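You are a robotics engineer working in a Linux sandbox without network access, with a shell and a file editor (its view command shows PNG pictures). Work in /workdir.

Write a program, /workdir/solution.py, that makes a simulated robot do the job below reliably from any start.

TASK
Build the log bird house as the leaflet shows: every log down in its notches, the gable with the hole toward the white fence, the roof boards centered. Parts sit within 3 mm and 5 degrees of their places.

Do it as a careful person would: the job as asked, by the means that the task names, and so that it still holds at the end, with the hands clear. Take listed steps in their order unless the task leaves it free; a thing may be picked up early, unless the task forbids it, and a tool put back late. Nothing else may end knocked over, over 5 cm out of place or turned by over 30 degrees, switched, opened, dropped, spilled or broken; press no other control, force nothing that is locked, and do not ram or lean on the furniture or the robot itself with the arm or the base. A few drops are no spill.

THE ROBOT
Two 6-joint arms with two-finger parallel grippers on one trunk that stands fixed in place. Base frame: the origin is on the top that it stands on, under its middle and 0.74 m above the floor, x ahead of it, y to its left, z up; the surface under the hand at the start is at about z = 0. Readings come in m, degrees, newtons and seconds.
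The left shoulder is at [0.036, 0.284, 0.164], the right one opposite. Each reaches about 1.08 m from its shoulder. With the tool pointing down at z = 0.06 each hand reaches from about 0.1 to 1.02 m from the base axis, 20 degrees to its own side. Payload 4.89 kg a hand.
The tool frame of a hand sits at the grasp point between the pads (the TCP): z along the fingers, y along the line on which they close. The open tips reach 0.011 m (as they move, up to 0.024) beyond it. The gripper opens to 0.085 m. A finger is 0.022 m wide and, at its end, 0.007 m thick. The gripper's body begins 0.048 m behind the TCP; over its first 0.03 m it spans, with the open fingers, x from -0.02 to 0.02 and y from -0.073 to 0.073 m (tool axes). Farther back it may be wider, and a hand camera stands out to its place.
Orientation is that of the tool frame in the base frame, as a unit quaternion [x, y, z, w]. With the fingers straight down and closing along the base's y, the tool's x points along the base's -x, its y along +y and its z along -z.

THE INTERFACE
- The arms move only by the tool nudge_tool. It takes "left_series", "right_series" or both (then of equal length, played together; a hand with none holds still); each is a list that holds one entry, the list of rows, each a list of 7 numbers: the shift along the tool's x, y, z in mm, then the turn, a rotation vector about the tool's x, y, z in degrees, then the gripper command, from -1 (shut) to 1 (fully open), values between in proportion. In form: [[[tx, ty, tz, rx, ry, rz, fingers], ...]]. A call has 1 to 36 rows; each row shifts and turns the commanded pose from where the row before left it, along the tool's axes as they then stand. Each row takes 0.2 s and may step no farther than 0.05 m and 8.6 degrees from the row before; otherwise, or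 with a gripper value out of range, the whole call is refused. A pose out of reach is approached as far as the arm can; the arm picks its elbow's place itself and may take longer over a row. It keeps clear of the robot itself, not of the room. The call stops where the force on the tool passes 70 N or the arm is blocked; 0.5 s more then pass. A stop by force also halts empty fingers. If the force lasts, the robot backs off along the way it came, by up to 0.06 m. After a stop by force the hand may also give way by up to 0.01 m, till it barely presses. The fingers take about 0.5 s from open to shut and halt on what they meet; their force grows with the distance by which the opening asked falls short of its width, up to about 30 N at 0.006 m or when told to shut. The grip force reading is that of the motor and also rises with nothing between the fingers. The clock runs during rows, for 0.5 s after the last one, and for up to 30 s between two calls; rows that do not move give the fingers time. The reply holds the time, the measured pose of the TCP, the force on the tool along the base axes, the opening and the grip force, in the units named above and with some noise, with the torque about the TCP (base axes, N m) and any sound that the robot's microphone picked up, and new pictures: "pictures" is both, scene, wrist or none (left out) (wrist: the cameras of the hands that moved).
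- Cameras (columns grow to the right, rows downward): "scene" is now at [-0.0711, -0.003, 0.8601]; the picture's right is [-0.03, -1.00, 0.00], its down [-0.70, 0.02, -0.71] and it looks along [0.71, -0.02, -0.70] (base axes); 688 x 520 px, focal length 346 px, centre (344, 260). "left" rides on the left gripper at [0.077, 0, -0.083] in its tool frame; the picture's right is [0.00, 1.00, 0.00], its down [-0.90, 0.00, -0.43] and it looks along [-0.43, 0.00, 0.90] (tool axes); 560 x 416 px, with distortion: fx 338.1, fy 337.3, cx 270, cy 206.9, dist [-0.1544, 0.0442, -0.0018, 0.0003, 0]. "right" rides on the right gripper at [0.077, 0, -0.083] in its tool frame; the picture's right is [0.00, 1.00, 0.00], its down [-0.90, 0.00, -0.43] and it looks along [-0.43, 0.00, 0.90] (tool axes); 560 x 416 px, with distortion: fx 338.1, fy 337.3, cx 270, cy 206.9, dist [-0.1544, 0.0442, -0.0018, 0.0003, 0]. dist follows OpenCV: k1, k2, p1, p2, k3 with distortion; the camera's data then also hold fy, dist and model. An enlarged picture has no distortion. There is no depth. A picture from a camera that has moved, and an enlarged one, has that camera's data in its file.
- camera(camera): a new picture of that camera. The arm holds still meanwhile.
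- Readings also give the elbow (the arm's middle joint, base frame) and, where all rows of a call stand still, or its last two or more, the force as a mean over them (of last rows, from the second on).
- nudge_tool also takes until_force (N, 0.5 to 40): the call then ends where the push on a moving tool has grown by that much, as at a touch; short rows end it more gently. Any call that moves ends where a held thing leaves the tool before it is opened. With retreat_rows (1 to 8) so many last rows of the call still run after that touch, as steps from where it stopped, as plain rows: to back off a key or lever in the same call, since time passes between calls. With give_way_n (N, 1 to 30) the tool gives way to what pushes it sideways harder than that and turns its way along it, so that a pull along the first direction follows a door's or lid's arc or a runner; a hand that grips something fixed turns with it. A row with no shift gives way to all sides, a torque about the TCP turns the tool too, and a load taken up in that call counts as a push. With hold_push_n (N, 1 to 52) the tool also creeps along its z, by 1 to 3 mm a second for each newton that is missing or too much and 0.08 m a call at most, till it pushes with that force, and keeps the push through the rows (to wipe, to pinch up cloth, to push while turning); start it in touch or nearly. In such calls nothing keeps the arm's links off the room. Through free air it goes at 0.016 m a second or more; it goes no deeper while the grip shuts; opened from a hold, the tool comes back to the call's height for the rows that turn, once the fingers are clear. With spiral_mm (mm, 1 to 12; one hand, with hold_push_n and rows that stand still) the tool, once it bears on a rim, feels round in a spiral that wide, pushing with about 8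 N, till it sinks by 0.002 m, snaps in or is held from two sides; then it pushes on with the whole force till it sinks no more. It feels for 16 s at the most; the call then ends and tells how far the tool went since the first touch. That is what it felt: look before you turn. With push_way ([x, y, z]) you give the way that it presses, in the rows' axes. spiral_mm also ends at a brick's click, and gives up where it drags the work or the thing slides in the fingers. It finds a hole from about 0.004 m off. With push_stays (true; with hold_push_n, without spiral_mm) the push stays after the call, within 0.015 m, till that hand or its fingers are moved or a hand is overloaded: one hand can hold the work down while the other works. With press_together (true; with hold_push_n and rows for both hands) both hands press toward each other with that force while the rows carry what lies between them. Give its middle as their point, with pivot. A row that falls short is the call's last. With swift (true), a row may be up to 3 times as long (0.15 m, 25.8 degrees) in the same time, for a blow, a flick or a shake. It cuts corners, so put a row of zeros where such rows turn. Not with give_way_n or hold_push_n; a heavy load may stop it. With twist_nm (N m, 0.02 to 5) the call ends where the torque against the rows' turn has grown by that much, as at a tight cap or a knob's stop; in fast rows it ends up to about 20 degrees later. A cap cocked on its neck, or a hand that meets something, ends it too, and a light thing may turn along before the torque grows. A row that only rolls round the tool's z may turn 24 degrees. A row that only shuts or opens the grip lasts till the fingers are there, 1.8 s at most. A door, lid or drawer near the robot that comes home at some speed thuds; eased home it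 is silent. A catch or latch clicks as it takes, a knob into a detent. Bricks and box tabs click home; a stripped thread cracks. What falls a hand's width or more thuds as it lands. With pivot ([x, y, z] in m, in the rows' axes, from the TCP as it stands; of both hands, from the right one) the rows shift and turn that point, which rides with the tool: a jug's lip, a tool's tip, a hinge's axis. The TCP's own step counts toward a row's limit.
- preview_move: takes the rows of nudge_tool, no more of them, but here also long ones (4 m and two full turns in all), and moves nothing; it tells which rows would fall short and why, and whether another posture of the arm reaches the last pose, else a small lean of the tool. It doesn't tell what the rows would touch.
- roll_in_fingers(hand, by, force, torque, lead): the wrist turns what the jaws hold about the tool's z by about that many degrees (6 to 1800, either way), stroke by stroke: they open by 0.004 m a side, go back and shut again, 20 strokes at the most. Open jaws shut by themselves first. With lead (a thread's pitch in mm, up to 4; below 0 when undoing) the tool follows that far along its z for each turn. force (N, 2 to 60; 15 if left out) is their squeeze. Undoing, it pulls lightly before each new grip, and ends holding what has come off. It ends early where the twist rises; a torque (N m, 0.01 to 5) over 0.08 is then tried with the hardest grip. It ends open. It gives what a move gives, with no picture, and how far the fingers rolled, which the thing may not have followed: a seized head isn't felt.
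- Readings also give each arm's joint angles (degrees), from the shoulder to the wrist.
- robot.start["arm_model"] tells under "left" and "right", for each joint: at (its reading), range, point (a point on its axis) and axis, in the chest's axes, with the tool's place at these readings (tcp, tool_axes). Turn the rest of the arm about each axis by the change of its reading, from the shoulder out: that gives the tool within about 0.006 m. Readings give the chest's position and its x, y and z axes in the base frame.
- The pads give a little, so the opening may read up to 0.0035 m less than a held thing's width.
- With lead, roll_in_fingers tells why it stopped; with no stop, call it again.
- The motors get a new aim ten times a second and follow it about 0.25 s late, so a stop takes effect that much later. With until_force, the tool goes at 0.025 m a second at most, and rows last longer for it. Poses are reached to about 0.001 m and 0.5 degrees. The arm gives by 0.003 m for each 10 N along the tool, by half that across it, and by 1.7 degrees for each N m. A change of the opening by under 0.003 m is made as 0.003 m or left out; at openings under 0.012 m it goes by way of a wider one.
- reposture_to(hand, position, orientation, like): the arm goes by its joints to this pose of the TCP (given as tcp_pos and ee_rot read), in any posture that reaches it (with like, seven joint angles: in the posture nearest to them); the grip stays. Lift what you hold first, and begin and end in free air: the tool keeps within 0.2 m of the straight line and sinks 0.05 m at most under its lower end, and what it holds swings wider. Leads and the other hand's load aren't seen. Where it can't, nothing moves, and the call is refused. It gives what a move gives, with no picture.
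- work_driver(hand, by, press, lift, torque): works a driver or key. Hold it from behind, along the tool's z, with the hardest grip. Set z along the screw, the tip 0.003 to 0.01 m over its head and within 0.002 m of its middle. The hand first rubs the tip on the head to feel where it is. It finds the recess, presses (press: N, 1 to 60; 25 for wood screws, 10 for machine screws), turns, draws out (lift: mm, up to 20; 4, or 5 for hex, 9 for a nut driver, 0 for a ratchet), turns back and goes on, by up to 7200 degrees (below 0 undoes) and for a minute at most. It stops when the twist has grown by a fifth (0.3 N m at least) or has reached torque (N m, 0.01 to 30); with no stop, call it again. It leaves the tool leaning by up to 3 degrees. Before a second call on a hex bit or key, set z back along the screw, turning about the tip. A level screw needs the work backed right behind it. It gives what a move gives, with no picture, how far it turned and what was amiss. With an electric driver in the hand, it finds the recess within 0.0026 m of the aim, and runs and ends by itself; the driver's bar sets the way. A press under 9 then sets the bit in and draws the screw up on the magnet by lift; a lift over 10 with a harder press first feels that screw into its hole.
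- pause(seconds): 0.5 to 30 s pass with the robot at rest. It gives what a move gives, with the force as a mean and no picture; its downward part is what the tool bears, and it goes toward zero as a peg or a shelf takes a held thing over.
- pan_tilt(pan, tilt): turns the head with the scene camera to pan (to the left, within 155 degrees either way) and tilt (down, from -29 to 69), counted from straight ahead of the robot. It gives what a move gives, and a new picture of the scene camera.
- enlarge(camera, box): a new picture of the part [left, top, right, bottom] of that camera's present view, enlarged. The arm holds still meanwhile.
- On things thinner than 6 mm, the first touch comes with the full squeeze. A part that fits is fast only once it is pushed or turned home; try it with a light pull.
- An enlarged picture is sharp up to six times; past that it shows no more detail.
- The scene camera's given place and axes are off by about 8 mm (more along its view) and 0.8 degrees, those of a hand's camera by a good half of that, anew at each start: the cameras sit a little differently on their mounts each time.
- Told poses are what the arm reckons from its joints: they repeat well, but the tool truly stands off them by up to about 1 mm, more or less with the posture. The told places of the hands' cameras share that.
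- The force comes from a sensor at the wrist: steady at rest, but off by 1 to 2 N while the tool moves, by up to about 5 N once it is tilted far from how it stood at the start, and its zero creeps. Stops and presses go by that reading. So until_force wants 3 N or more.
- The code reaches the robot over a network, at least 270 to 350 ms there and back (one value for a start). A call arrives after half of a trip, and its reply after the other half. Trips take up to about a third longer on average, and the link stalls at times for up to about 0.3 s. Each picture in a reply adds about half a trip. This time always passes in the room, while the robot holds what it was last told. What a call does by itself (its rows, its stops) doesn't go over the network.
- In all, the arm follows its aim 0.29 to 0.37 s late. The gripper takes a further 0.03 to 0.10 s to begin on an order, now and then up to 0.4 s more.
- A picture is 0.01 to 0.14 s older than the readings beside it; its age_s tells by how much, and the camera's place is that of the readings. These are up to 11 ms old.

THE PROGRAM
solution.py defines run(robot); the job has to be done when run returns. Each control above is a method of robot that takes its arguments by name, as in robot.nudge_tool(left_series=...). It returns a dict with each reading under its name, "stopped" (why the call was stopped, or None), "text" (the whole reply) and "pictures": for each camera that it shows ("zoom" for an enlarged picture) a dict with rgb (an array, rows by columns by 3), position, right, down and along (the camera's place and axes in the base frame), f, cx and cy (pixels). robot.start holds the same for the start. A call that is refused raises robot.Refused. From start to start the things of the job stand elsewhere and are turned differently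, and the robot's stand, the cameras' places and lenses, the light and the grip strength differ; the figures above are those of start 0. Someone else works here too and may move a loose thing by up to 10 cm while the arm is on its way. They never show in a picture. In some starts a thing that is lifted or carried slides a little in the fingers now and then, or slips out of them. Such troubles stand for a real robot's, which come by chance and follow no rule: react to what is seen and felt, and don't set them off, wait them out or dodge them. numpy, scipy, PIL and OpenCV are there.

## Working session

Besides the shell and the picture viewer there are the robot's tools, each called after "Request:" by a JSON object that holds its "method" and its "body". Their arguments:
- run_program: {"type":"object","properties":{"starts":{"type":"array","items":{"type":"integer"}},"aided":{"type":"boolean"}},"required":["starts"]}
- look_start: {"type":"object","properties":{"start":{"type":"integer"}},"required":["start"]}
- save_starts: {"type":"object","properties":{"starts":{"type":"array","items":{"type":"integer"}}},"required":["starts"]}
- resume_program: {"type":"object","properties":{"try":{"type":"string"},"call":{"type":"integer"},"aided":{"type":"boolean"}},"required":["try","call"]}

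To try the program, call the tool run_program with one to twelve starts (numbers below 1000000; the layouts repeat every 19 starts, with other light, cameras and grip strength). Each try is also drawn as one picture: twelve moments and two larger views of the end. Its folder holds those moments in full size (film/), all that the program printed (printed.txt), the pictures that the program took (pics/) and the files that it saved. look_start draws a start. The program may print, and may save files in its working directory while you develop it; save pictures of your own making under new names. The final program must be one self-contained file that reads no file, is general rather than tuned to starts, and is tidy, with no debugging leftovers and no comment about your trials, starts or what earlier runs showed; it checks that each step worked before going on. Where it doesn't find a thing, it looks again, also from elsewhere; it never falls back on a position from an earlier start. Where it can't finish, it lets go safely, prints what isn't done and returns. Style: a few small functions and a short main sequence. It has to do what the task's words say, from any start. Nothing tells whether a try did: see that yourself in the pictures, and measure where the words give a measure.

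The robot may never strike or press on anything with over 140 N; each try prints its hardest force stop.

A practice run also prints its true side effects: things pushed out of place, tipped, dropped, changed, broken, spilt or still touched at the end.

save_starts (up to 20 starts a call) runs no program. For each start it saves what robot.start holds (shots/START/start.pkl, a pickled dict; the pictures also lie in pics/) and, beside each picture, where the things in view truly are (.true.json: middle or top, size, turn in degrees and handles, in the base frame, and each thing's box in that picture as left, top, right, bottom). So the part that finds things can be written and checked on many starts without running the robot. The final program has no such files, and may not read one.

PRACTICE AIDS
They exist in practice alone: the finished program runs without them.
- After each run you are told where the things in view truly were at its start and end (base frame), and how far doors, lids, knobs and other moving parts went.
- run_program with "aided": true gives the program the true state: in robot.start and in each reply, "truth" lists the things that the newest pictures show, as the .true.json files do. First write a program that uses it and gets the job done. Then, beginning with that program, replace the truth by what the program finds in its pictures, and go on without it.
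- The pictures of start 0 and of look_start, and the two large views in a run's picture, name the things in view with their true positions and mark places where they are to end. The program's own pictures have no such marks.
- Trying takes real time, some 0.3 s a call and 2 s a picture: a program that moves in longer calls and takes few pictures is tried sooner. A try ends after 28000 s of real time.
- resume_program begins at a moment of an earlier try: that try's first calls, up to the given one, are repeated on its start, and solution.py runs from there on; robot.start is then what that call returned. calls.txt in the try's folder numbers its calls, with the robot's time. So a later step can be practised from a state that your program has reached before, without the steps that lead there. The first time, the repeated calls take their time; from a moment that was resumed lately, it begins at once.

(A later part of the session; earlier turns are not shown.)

View /workdir/v/a.png

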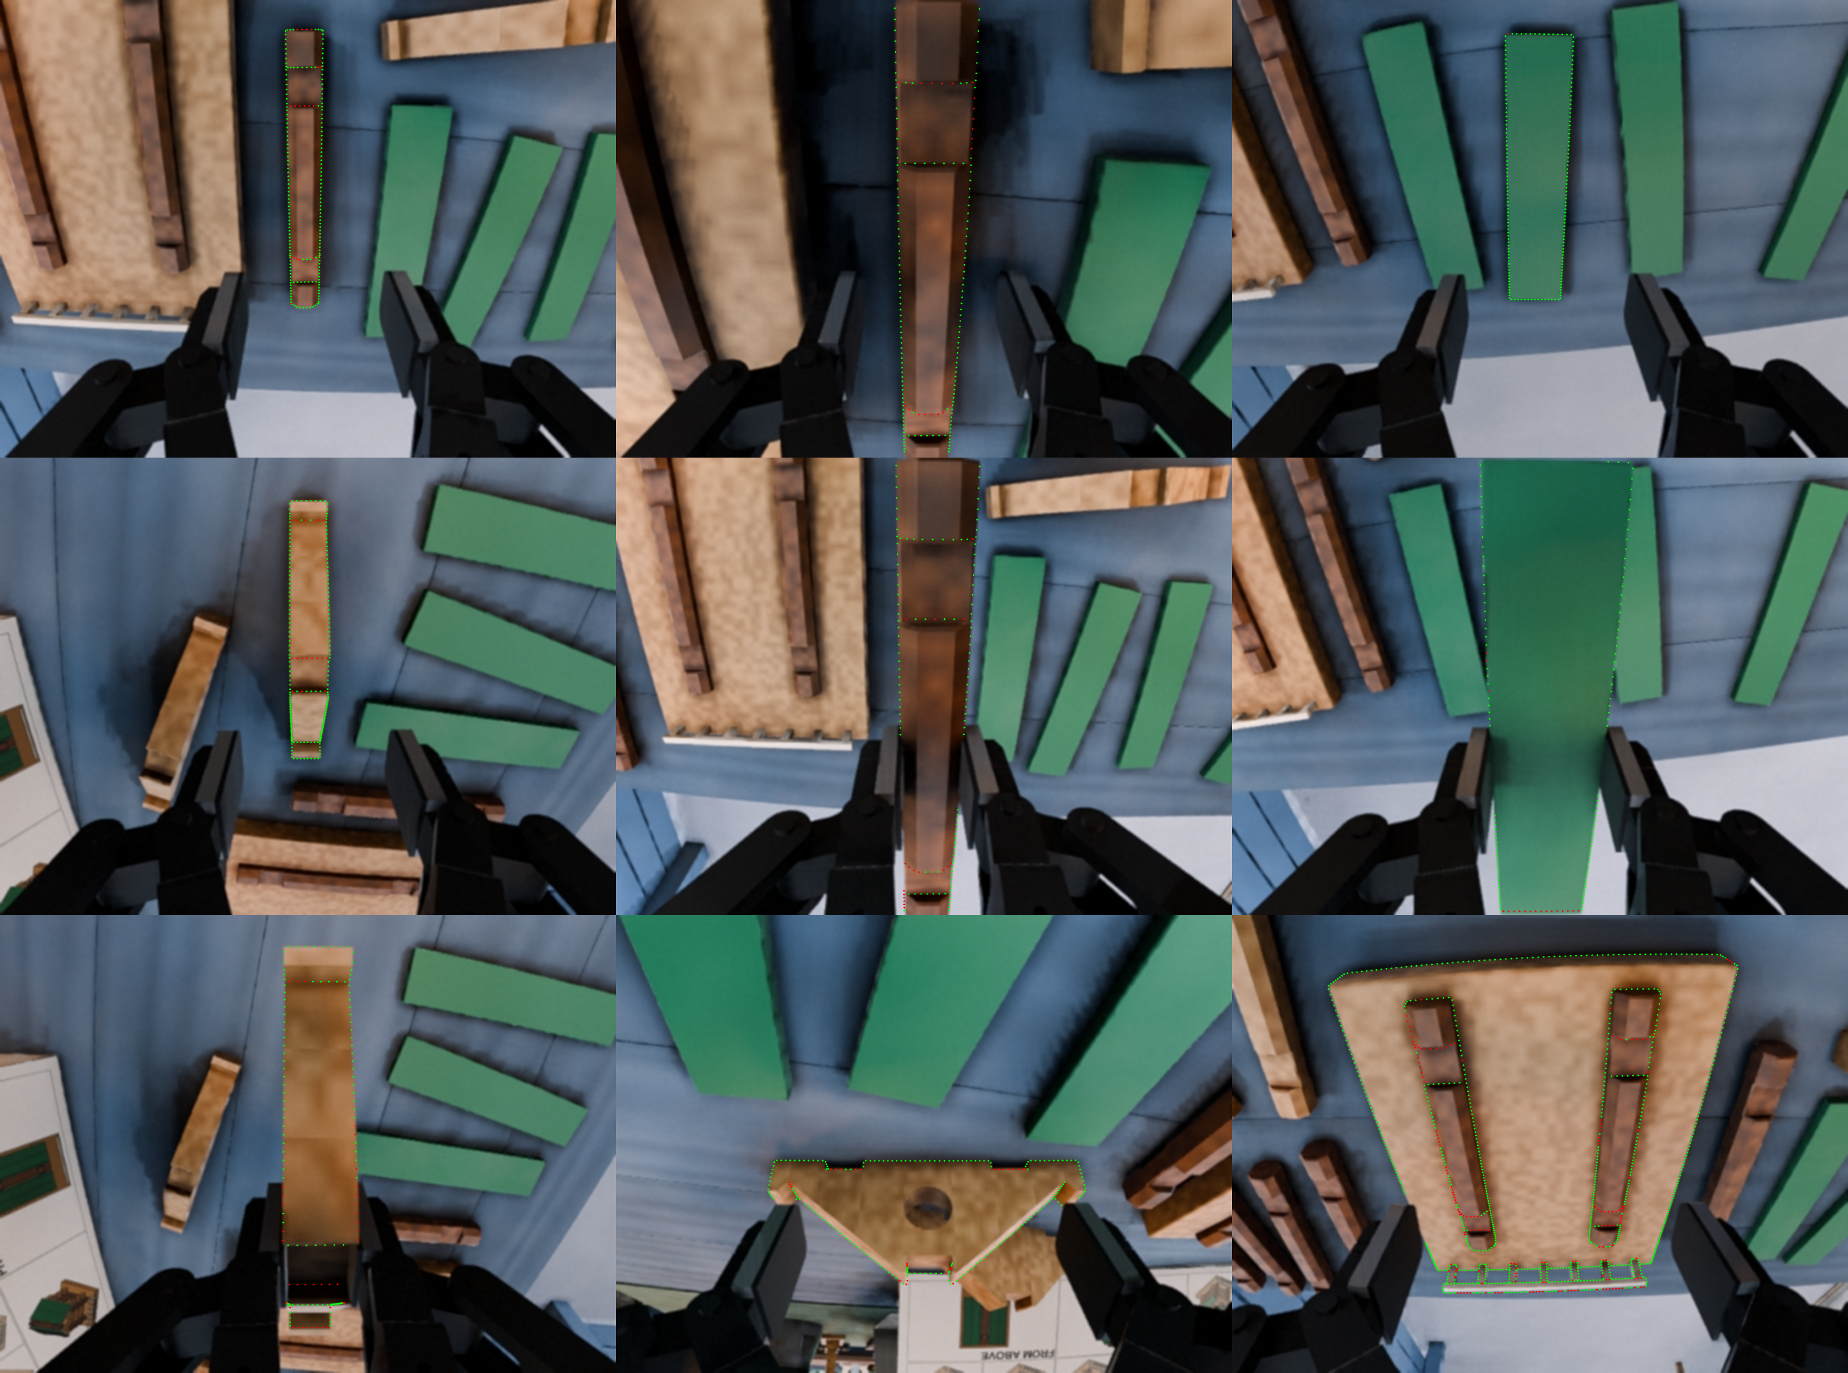

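```bash
cd /workdir; ls -la . src dev runs; cat src/a_geometry.py
```

```text
.:
total 44
drwxr-xr-x  9 agent agent 4096 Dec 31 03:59 .
drwxr-xr-x 22 root  root  4096 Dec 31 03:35 ..
drwxr-xr-x  2 agent agent 4096 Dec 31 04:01 dev
drwxr-xr-x  2 agent agent 4096 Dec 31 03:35 pics
drwxr-xr-x  7 agent agent 4096 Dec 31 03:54 runs
drwxr-xr-x 21 agent agent 4096 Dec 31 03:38 shots
-rw-r--r--  1 agent agent 3774 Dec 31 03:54 solution.py
drwxr-xr-x  2 agent agent 4096 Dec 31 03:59 src
drwxr-xr-x  3 agent agent 4096 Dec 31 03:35 start0
drwxr-xr-x  2 agent agent 4096 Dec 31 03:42 v

dev:
total 56
drwxr-xr-x 2 agent agent 4096 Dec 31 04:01 .
drwxr-xr-x 9 agent agent 4096 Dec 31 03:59 ..
-rw-r--r-- 1 agent agent 1897 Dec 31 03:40 base0.py
-rw-r--r-- 1 agent agent 1561 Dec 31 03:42 card.py
-rw-r--r-- 1 agent agent 1809 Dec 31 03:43 card2.py
-rw-r--r-- 1 agent agent 1186 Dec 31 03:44 cards.pkl
-rw-r--r-- 1 agent agent 1768 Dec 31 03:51 feas.py
-rw-r--r-- 1 agent agent 1447 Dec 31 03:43 kin0.py
-rw-r--r-- 1 agent agent  793 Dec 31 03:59 lib.py
-rw-r--r-- 1 agent agent  781 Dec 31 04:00 mounts0.pkl
-rw-r--r-- 1 agent agent  752 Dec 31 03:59 t_cal.py
-rw-r--r-- 1 agent agent 2050 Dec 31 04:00 t_dim.py
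-rw-r--r-- 1 agent agent 2533 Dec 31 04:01 t_dim2.py
-rw-r--r-- 1 agent agent  535 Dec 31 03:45 view.py

runs:
total 28
drwxr-xr-x 7 agent agent 4096 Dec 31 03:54 .
drwxr-xr-x 9 agent agent 4096 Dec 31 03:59 ..
drwxr-xr-x 3 agent agent 4096 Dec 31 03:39 002_start1
drwxr-xr-x 4 agent agent 4096 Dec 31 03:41 003_start0
drwxr-xr-x 4 agent agent 4096 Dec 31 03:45 004_start0
drwxr-xr-x 4 agent agent 4096 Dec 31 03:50 005_start0
drwxr-xr-x 4 agent agent 4096 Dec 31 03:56 006_start0

src:
total 28
drwxr-xr-x 2 agent agent 4096 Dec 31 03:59 .
drwxr-xr-x 9 agent agent 4096 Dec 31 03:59 ..
-rw-r--r-- 1 agent agent 6553 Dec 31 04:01 a_geometry.py
-rw-r--r-- 1 agent agent 8621 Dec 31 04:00 b_vision.py
"""Builds the log bird house.

The hand cameras find the parts by fitting their shapes to the edges in the pictures. A box model of the
room keeps arms and hands clear and decides which hand takes a part and how. Lengths are in metres.
"""
import itertools

import cv2
import numpy as np
from scipy.optimize import least_squares
from scipy.spatial import ConvexHull
from scipy.spatial.transform import Rotation

MM = 0.001
DEG = np.pi / 180


class Trouble(Exception):
    """A step that didn't work."""


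# ---------------------------------------------------------------- poses (4 x 4 matrices)

def shift(x=0.0, y=0.0, z=0.0):
    pose = np.eye(4)
    pose[:3, 3] = x, y, z
    return pose


def twist(v):
    """The pose of a shift v[:3] and a rotation vector v[3:]."""
    pose = shift(*v[:3])
    pose[:3, :3] = cv2.Rodrigues(np.array(v[3:], float))[0]
    return pose


def untwist(pose):
    return np.r_[pose[:3, 3], Rotation.from_matrix(pose[:3, :3]).as_rotvec()]


def turn(axis, degrees):
    return twist(np.eye(6)[3 + 'xyz'.index(axis)] * degrees * DEG)


def inv(pose):
    return np.linalg.inv(pose)


def apply(pose, points):
    return points @ pose[:3, :3].T + pose[:3, 3]


def unit(v):
    return v / np.linalg.norm(v, axis=-1, keepdims=True)


def gap(a, b):
    """Distance and angle (degrees) between two poses."""
    v = untwist(inv(a) @ b)
    return np.linalg.norm(v[:3]), np.linalg.norm(v[3:]) / DEG


# ---------------------------------------------------------------- shapes

def block(x, y, z):
    """The corners of a box, from its ranges in mm."""
    return np.array(list(itertools.product(x, y, z))) * MM


def slab(outline, half=10):
    """The corners of an (x, z) outline in mm that is drawn out along y."""
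    return np.array([(x, y, z) for x, z in outline for y in (-half, half)]) * MM


class Shape:
    """A union of convex solids, with points along its edges."""

    def __init__(self, solids, step=2.5 * MM):
        self.solids = solids
        hulls = [ConvexHull(s) for s in solids]
        faces = [np.unique(h.equations.round(7), axis=0) for h in hulls]
        most = max(map(len, faces))
        self.faces = np.array([np.r_[f, f[[0] * (most - len(f))]] for f in faces], np.float32)
        self.corners = np.concatenate(solids)
        edges = np.array([row for hull in hulls for row in self.edge_points(hull, step)])
        for own, other in ((2, 3), (3, 2)):
            normal = edges[:, own]
            beyond = edges[:, 0] + unit(np.cross(np.cross(normal, edges[:, other]), normal)) * 0.2 * MM
            runs_on = self.holds(beyond - normal * 0.02 * MM) & ~self.holds(beyond + normal * 0.02 * MM)
            edges = edges[~runs_on]
        self.edges = edges

    @staticmethod
    def edge_points(hull, step):
        """Rows of point, direction and the normals of the two faces that meet there."""
        for i, neighbours in enumerate(hull.neighbors):
            for j in neighbours[neighbours > i]:
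                first, second = hull.equations[[i, j], :3]
                if first @ second < 0.98:
                    a, b = hull.points[np.intersect1d(hull.simplices[i], hull.simplices[j])]
                    count = int(round(np.linalg.norm(b - a) / step))
                    for k in range(count):
                        yield a + (b - a) * (k + 0.5) / count, unit(b - a), first, second

    def heights(self, points):
        return np.tensordot(points.astype(np.float32), self.faces[..., :3], (-1, -1)) + self.faces[..., 3]

    def holds(self, points):
        return (self.heights(points).max(-1) < 0).any(-1)

    def hides(self, points, eye):
        """Which points lie behind the shape, seen from the eye."""
        near, far = self.heights(points) + 0.05 * MM, self.heights(eye)
        share = near / (near - far + 1e-12)
        enter = np.where(near > 0, np.where(far < 0, share, 2), 0).max(-1)
        leave = np.where(far > 0, np.where(near < 0, share, -1), 1).min(-1)
        return (enter < leave).any(-1)


def log_solids(length, notch, bottom=-11):
    """An eight-sided log with a notch above and below, near either end."""
    def piece(*rings):
        return np.array([(x, sy * y, max(sz * z, bottom)) for x, ring in rings for y, z in ring
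                         for sy in (-1, 1) for sz in (-1, 1)]) * MM

    full, eased, neck = [(10, 5.9), (5, 10.8)], [(10, 4.9), (5, 9.8)], [(10, 4.8), (9.2, 5.5)]
    inner, outer, end = notch - 10.6, notch + 10.6, length / 2
    solids = [piece((-inner, eased), (1 - inner, full), (inner - 1, full), (inner, eased))]
    for s in (-1, 1):
        solids.append(piece((s * inner, neck), (s * outer, neck)))
        solids.append(piece((s * outer, eased), (s * (outer + 1), full), (s * (end - 1), full), (s * end, eased)))
    return solids


def gable_solids():
    def roof(x):
        return x, EAVE[1] + (EAVE[0] - x) * np.tan(PITCH * DEG)

    half = [[(84, 0), (84, 18.9), (78.3, 18.9), EAVE, (EAVE[0], 0)],
            [(EAVE[0], 0), EAVE, roof(55.6), (55.6, 0)],
            [(55.6, 5.4), roof(55.6), roof(34.4), (34.4, 5.4)],
            [(34.4, 0), roof(34.4), roof(11.6), (10.6, 60.5), (10.6, 0)]]
    middle = [(-10.6, 0), (10.6, 0), (10.6, RIDGE_SEAT), (-10.6, RIDGE_SEAT)]
    return [slab(middle)] + [slab([(s * x, z) for x, z in outline]) for outline in half for s in (-1, 1)]


def floor_solids():
    """The floor with its sills and fence; the origin is under the middle of the house, x toward the fence."""
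    sills = [apply(shift(0, y * MM, PLATE * MM), s) for y in (-45, 45) for s in log_solids(180, 60, bottom=0)]
    posts = [block((FENCE - 2.5, FENCE + 2.5), (y - 2.5, y + 2.5), (PLATE, 38)) for y in range(-75, 76, 25)]
    rail = block((FENCE - 3, FENCE + 3), (-RAIL, RAIL), (38, 43))
    return [block((BACK, BACK + 235), (-90, 90), (0, PLATE)), rail] + sills + posts


def stand_solids():
    """A leaflet on its stand; the origin is under the middle of its lower edge, and it leans toward x."""
    card = apply(turn('y', LEAN), block((0, 3), (-210, 210), (0, CARD_H)))
    return [card + (0, 0, 3 * MM), block((0, STAND_D), (-210, 210), (0, 3))]


EAVE, PITCH, RIDGE_SEAT = (73.9, 12.9), 38.0, 55.5
PLATE, BACK, FENCE, RAIL = 20.0, -100.0, 128.0, 80.0
LEAN, CARD_H, STAND_D = 30.0, 297.0, 195.0
SHAPES = {
    'short log': Shape(log_solids(150, 45)),
    'long log': Shape(log_solids(180, 60)),
    'gable': Shape(gable_solids()),
    'board': Shape([block((-90, 90), (-19, 19), (-4.5, 4.5))]),
    'floor': Shape(floor_solids()),
    'stand': Shape(stand_solids(), step=8 * MM),
}
```

```bash
cd /workdir; cat src/b_vision.py; cat dev/lib.py dev/view.py dev/kin0.py dev/base0.py
```

```text
# ---------------------------------------------------------------- pictures

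class View:
    """A picture with its camera; screens are the (shape, pose) of what stands before the lens."""

    def __init__(self, picture, mount=np.eye(4), screens=()):
        self.told = shift(*picture['position'])
        axes = np.column_stack([picture['right'], picture['down'], picture['along']])
        self.told[:3, :3] = Rotation.from_matrix(axes).as_matrix()
        self.pose = self.told @ mount
        self.focal = np.array([picture['f'], picture.get('fy', picture['f'])])
        self.centre = np.array([picture['cx'], picture['cy']])
        self.dist = picture.get('dist', np.zeros(5))
        self.rgb = cv2.GaussianBlur(picture['rgb'].astype(np.float32), (0, 0), 0.7)
        self.screens = list(screens)

    def project(self, points):
        local = apply(inv(self.pose), points)
        x, y = np.moveaxis(local[..., :2] / np.maximum(local[..., 2:], MM), -1, 0).clip(-1.5, 1.5)
        k1, k2, p1, p2 = self.dist[:4]
        r2 = x * x + y * y
        grow = 1 + k1 * r2 + k2 * r2 * r2
        bent = np.stack([x * grow + 2 * p1 * x * y + p2 * (r2 + 2 * x * x),
                         y * grow + p1 * (r2 + 2 * y * y) + 2 * p2 * x * y], -1)
        return bent * self.focal + self.centre + CENTRE_SHIFT

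    def colours(self, pixels):
        return cv2.remap(self.rgb, pixels.astype(np.float32), None, cv2.INTER_LINEAR, borderMode=cv2.BORDER_REPLICATE)

    def shows(self, points, others=()):
        """Which points lie in the picture and behind nothing."""
        pixels = self.project(points)
        seen = ((pixels > 3) & (pixels < np.array(self.rgb.shape[1::-1]) - 4)).all(-1)
        for shape, pose in self.screens + list(others):
            back = inv(pose)
            seen[seen] = ~shape.hides(apply(back, points[seen]), apply(back, self.pose[:3, 3]))
        return seen


CENTRE_SHIFT = 0.0


class Outline:
    """The outline that bodies (shape, pose within the frame) have in a view, and the contrast across it."""

    def __init__(self, view, bodies, frame, others, reach):
        self.view, self.reach = view, reach
        placed = [(shape, frame @ pose) for shape, pose in bodies]
        edges = np.concatenate([shape.edges @ pose[:3, :3].T + np.outer([1, 0, 0, 0], pose[:3, 3]) for shape, pose in placed])
        facing = np.einsum('nij,nj->ni', edges[:, 2:], unit(view.pose[:3, 3] - edges[:, 0]))
        edges = edges[(facing.min(1) < 0) & (facing.max(1) > 0)]
        outward = unit(edges[:, 2] + edges[:, 3])
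        seen = view.shows(edges[:, 0], placed + list(others))
        points, along, outward = edges[seen, 0], edges[seen, 1], outward[seen]
        self.points = apply(inv(frame), points)
        self.pixels = view.project(points)
        normals = unit((view.project(points + along * MM) - self.pixels)[:, ::-1] * (1, -1) + 1e-9)
        self.normals = normals * np.sign(((view.project(points + outward * MM) - self.pixels) * normals).sum(1, keepdims=True))
        self.slopes = np.stack([self.offsets(frame @ twist(step)) for step in np.eye(6) * 1e-4], 1) / 1e-4
        self.contrast = self.measure() if len(points) else np.zeros((0, 4 * reach + 1))

    def offsets(self, frame):
        """How far the outline moves outward, in pixels, with the bodies at another frame."""
        return ((self.view.project(apply(frame, self.points)) - self.pixels) * self.normals).sum(1)

    def measure(self):
        steps = np.arange(-2 * self.reach - 1, 2 * self.reach + 2) / 2
        rgb = self.view.colours(self.pixels[:, None] + self.normals[:, None] * steps[:, None])
        change = rgb[:, 2:] - rgb[:, :-2]
        tones = change @ np.array([[0.25, 0.25, 0.25], [1, 0, -1], [-0.7, 1.4, -0.7]]).T
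        level = cv2.blur(rgb.mean(-1), (13, 1))[:, 1:-1]
        return np.linalg.norm(tones, axis=-1) / (level + 25)

    def nearest_edges(self, within):
        """For each point the offset to the clearest edge nearby, and how clear that is (0 to 1)."""
        c, rows = self.contrast, np.arange(len(self.contrast))
        steps = np.arange(1 - 2 * self.reach, 2 * self.reach) / 2
        peaks = c[:, 1:-1] * (c[:, 1:-1] >= c[:, :-2]) * (c[:, 1:-1] > c[:, 2:])
        best = (peaks * np.exp(-(steps / within) ** 2) * (abs(steps) <= 1.5 * within)).argmax(1)
        a, b, d = (c[rows, best + k] for k in range(3))
        offset = steps[best] + 0.25 * (a - d) / np.minimum(a - 2 * b + d, -1e-9)
        strength = peaks[rows, best] * (abs(steps[best]) <= 1.5 * within)
        return np.where(strength > 0, offset, 0), strength ** 2 / (strength ** 2 + FAINT ** 2)


FAINT = 0.05


def scan(outlines, spread):
    """The step, among a grid over the three widest freedoms, that gathers the most contrast."""
    slopes = np.concatenate([o.slopes for o in outlines])
    contrast = np.concatenate([o.contrast for o in outlines]).astype(np.float32)
    keep = slice(None, None, 1 + len(slopes) // 700)
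    slopes, contrast = slopes[keep], (contrast / (contrast + 3 * FAINT))[keep]
    travel = np.percentile(abs(slopes), 98, axis=0) * spread
    wide = np.argsort(-travel)[:3]
    halves = np.clip(np.ceil(travel[wide] / 1.5), 1, 9).astype(int)
    steps = np.zeros((np.prod(2 * halves + 1), 6))
    steps[:, wide] = list(itertools.product(*[np.linspace(-1, 1, 2 * h + 1) for h in halves])) * spread[wide]
    coarse = (travel[wide] / halves).max()
    contrast = cv2.dilate(contrast, np.ones((1, 2 * int(coarse / 1.5) + 1), np.uint8))
    columns = ((steps @ slopes.T) * 2 + contrast.shape[1] / 2).astype(np.int32).clip(0, contrast.shape[1] - 1)
    best = steps[contrast[np.arange(len(slopes)), columns].sum(1).argmax()]
    narrower = spread.copy()
    narrower[wide] *= np.minimum(1, 2 / halves)
    return best, narrower, coarse


class Fit:
    """The frame, within spread (mm and degrees along its own axes) of a guess, that lays bodies on the pictures' edges.

    match is the share of their outline that has an edge under it; doubt is how loosely each freedom is held.
    """

    def __init__(self, views, bodies, guess, spread, others=()):
        spread = np.array(spread) * np.repeat([MM, DEG], 3)
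        self.pose, self.match, self.doubt, self.outlines = guess, 0.0, spread, []
        left, coarse = spread, np.inf
        while coarse > 1.6:
            outlines = [Outline(v, bodies, self.pose, others, 60 if coarse > 4 else 16) for v in views]
            if sum(len(o.points) for o in outlines) < 20:
                return
            step, left, coarse = scan(outlines, left)
            self.pose = self.pose @ twist(step)
        for within in (2.5, 1.8, 1.2, 1.2):
            self.outlines = [Outline(v, bodies, self.pose, others, 5) for v in views]
            self.settle(within, untwist(inv(guess) @ self.pose), spread)

    def settle(self, within, moved, spread):
        slopes = np.concatenate([o.slopes for o in self.outlines])
        offsets, clear = np.concatenate([o.nearest_edges(within) for o in self.outlines], 1)
        step = np.zeros(6)
        for _ in range(4):
            weights = clear / (1 + ((offsets - slopes @ step) / (within / 2)) ** 2)
            normal = slopes.T @ (slopes * weights[:, None]) / 2 + np.diag(spread ** -2.0)
            step = np.linalg.solve(normal, slopes.T @ (weights * offsets) / 2 - moved / spread ** 2)
        self.pose = self.pose @ twist(step)
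        self.doubt = np.sqrt(np.diag(np.linalg.inv(normal)))
        self.hits = clear * (abs(offsets - slopes @ step) < 1)
        self.match = self.hits.sum() / max(len(offsets), 20)


def calibrate(views, frame):
    """How the camera truly sits on its mount, and the floor's frame, from views of the floor."""
    bodies = [(SHAPES['floor'], np.eye(4))]
    mount = np.eye(4)
    for spread in ((14, 14, 6, 1, 1, 3), (2, 2, 2, 0.3, 0.3, 0.5)):
        fits = [Fit([view], bodies, frame, spread) for view in views]
        seen = [(f.outlines[0], *f.outlines[0].nearest_edges(1.2)) for f in fits if f.match > 0.4]
        if len(seen) < 3:
            raise Trouble('the floor is not seen well enough to set the camera')

        def misses(x):
            for view in views:
                view.pose = view.told @ twist(x[:6])
            floor = frame @ twist([x[6], x[7], 0, 0, 0, x[8]])
            return np.concatenate([(o.offsets(floor) - offset) * clear for o, offset, clear in seen])

        x = least_squares(misses, np.r_[untwist(mount), 0, 0, 0], loss='soft_l1', x_scale=MM, diff_step=None).x
        res = misses(x)
        mount, frame = twist(x[:6]), frame @ twist([x[6], x[7], 0, 0, 0, x[8]])
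    return mount, frame
import sys,glob,pickle,time
import numpy as np, cv2
np.set_printoptions(precision=2,suppress=True,linewidth=170)
def source(upto='z'):
    return ''.join(open(f).read() for f in sorted(glob.glob('/workdir/src/*.py')) if f.split('/')[-1][0]<=upto)
def draw(view,outlines,scale=2,hits=None):
    im=cv2.resize(view.rgb.clip(0,255).astype(np.uint8),None,fx=scale,fy=scale,interpolation=cv2.INTER_CUBIC)
    for o in outlines:
        if o.view is not view: continue
        off,cl=o.nearest_edges(1.2)
        for p,f,c in zip(o.pixels,off,cl):
            col=(0,255,0) if abs(f)<1 and c>0.5 else (255,0,0)
            q=((p+0.5)*scale-0.5)
            cv2.circle(im,(int(q[0]*16),int(q[1]*16)),16,col,-1,cv2.LINE_AA,4)
    return im
def mm(v): return np.array(v)/np.repeat([0.001,np.pi/180],3)
import pickle,cv2,numpy as np
def load(run): return pickle.load(open(f'/workdir/runs/{run}/shots.pkl','rb'))
def mont(ims,cols,path='/workdir/v/a.png',size=None,scale=1):
    size=size or (ims[0].shape[1],ims[0].shape[0])
    ims=[cv2.resize(i,size,interpolation=cv2.INTER_AREA) for i in ims]
    while len(ims)%cols: ims.append(ims[0]*0)
    m=np.vstack([np.hstack(ims[i:i+cols]) for i in range(0,len(ims),cols)])
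    if scale!=1: m=cv2.resize(m,None,fx=scale,fy=scale,interpolation=cv2.INTER_CUBIC)
    cv2.imwrite(path,m[:,:,::-1])
import numpy as np
SIDE={'left':1.0,'right':-1.0}
def joints(side,p,R):
    s=SIDE[side]
    base=np.array([0.06,0.42*s,0.164])
    W=p-0.242*R[:,2]
    d=W-base
    r=np.hypot(d[0],d[1])
    head=np.arctan2(d[1],d[0])+s*np.arcsin(0.134/r)
    f=np.array([np.cos(head),np.sin(head),0]); l=np.array([-f[1],f[0],0])
    a=np.cross(R[:,2],l); a/=np.linalg.norm(a)
    w=d-0.1*a
    u,v=w@f,w[2]; D=np.hypot(u,v)
    if D>0.425+0.392: return None
    j2=np.arctan2(u,v)-np.arccos((0.425**2+D*D-0.392**2)/(2*0.425*D))
    j4=np.pi-np.arccos((0.425**2+0.392**2-D*D)/(2*0.425*0.392))
    inw=-s*l
    sh=base+0.138*inw
    el=sh+0.425*(f*np.sin(j2)+np.array([0,0,np.cos(j2)]))
    w1=base+f*u+np.array([0,0,v])+0.007*inw
    j7=s*np.arctan2(-(a@R[:,1])*-1,-(a@R[:,0]))
    return dict(j1=-s*np.degrees(head),j2=np.degrees(j2),j4=np.degrees(j4),j7=np.degrees(j7),sh=sh,el=el,el2=el-0.131*inw,w1=w1,w2=w1+0.127*inw,W=W)
def card_pts(cx,cy,yaw,lean=np.radians(30)):
    u=np.array([-np.sin(yaw),np.cos(yaw),0]); f=np.array([np.cos(yaw),np.sin(yaw),0])
    v=f*np.sin(lean)+np.array([0,0,np.cos(lean)])
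    c=np.array([cx,cy,0.004])
    return np.array([c+u*.21+v*.297,c-u*.21+v*.297,c+u*.21,c-u*.21])
def segdist(a,b,P):
    t=np.clip((P-a)@(b-a)/((b-a)@(b-a)),0,1)
    return np.linalg.norm(P-a-t[:,None]*(b-a),axis=1).min()
def card_outline(c):
    t=np.linspace(0,1,100)[:,None]
    return np.r_[c[0]+t*(c[1]-c[0]),c[0]+t*(c[2]-c[0]),c[1]+t*(c[3]-c[1])]
import pickle
import numpy as np
import cv2
from scipy.spatial.transform import Rotation as Rot

DOWN = np.diag([-1.0, 1.0, -1.0])


def rz(deg):
    return Rot.from_euler('z', deg, degrees=True).as_matrix()


def ry(deg):
    return Rot.from_euler('y', deg, degrees=True).as_matrix()


def rx(deg):
    return Rot.from_euler('x', deg, degrees=True).as_matrix()


class Arm:
    def __init__(self, robot, side):
        self.robot, self.side = robot, side
        self.grip = 1.0
        self.take(robot.start)

    def take(self, r):
        self.r = r
        self.p = np.array(r[self.side + '_tcp_pos'], float)
        self.R = Rot.from_quat(r[self.side + '_ee_rot']).as_matrix()

    def rows(self, p, R, step=0.04, turn=8.0):
        w = Rot.from_matrix(self.R.T @ R).as_rotvec()
        n = int(max(1, np.ceil(np.linalg.norm(p - self.p) / step), np.ceil(np.degrees(np.linalg.norm(w)) / turn)))
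        out, Rc = [], self.R
        for i in range(n):
            out.append([*(Rc.T @ (p - self.p) / n * 1000), *np.degrees(w / n), self.grip])
            Rc = Rc @ Rot.from_rotvec(w / n).as_matrix()
        return [[float(v) for v in r] for r in out]

    def go(self, p, R=None, step=0.04, **kw):
        p = np.array(p, float)
        R = self.R if R is None else R
        rows = self.rows(p, R, step)
        for i in range(0, len(rows), 36):
            r = self.robot.nudge_tool(**{self.side + '_series': [rows[i:i + 36]]}, **kw)
        self.take(r)
        print('go', self.side, np.round(p, 4), 'err mm', np.round((self.p - p) * 1000, 1), 'deg', np.round(np.degrees(Rot.from_matrix(R.T @ self.R).as_rotvec()), 2), r['stopped'], r[self.side + '_joint angles'], 't', r['t'])
        return r


SHOTS = []


def keep(name, r, arm):
    for c, pic in r['pictures'].items():
        SHOTS.append((name, c, pic, arm.p.copy(), arm.R.copy()))
    pickle.dump(SHOTS, open('shots.pkl', 'wb'))
```

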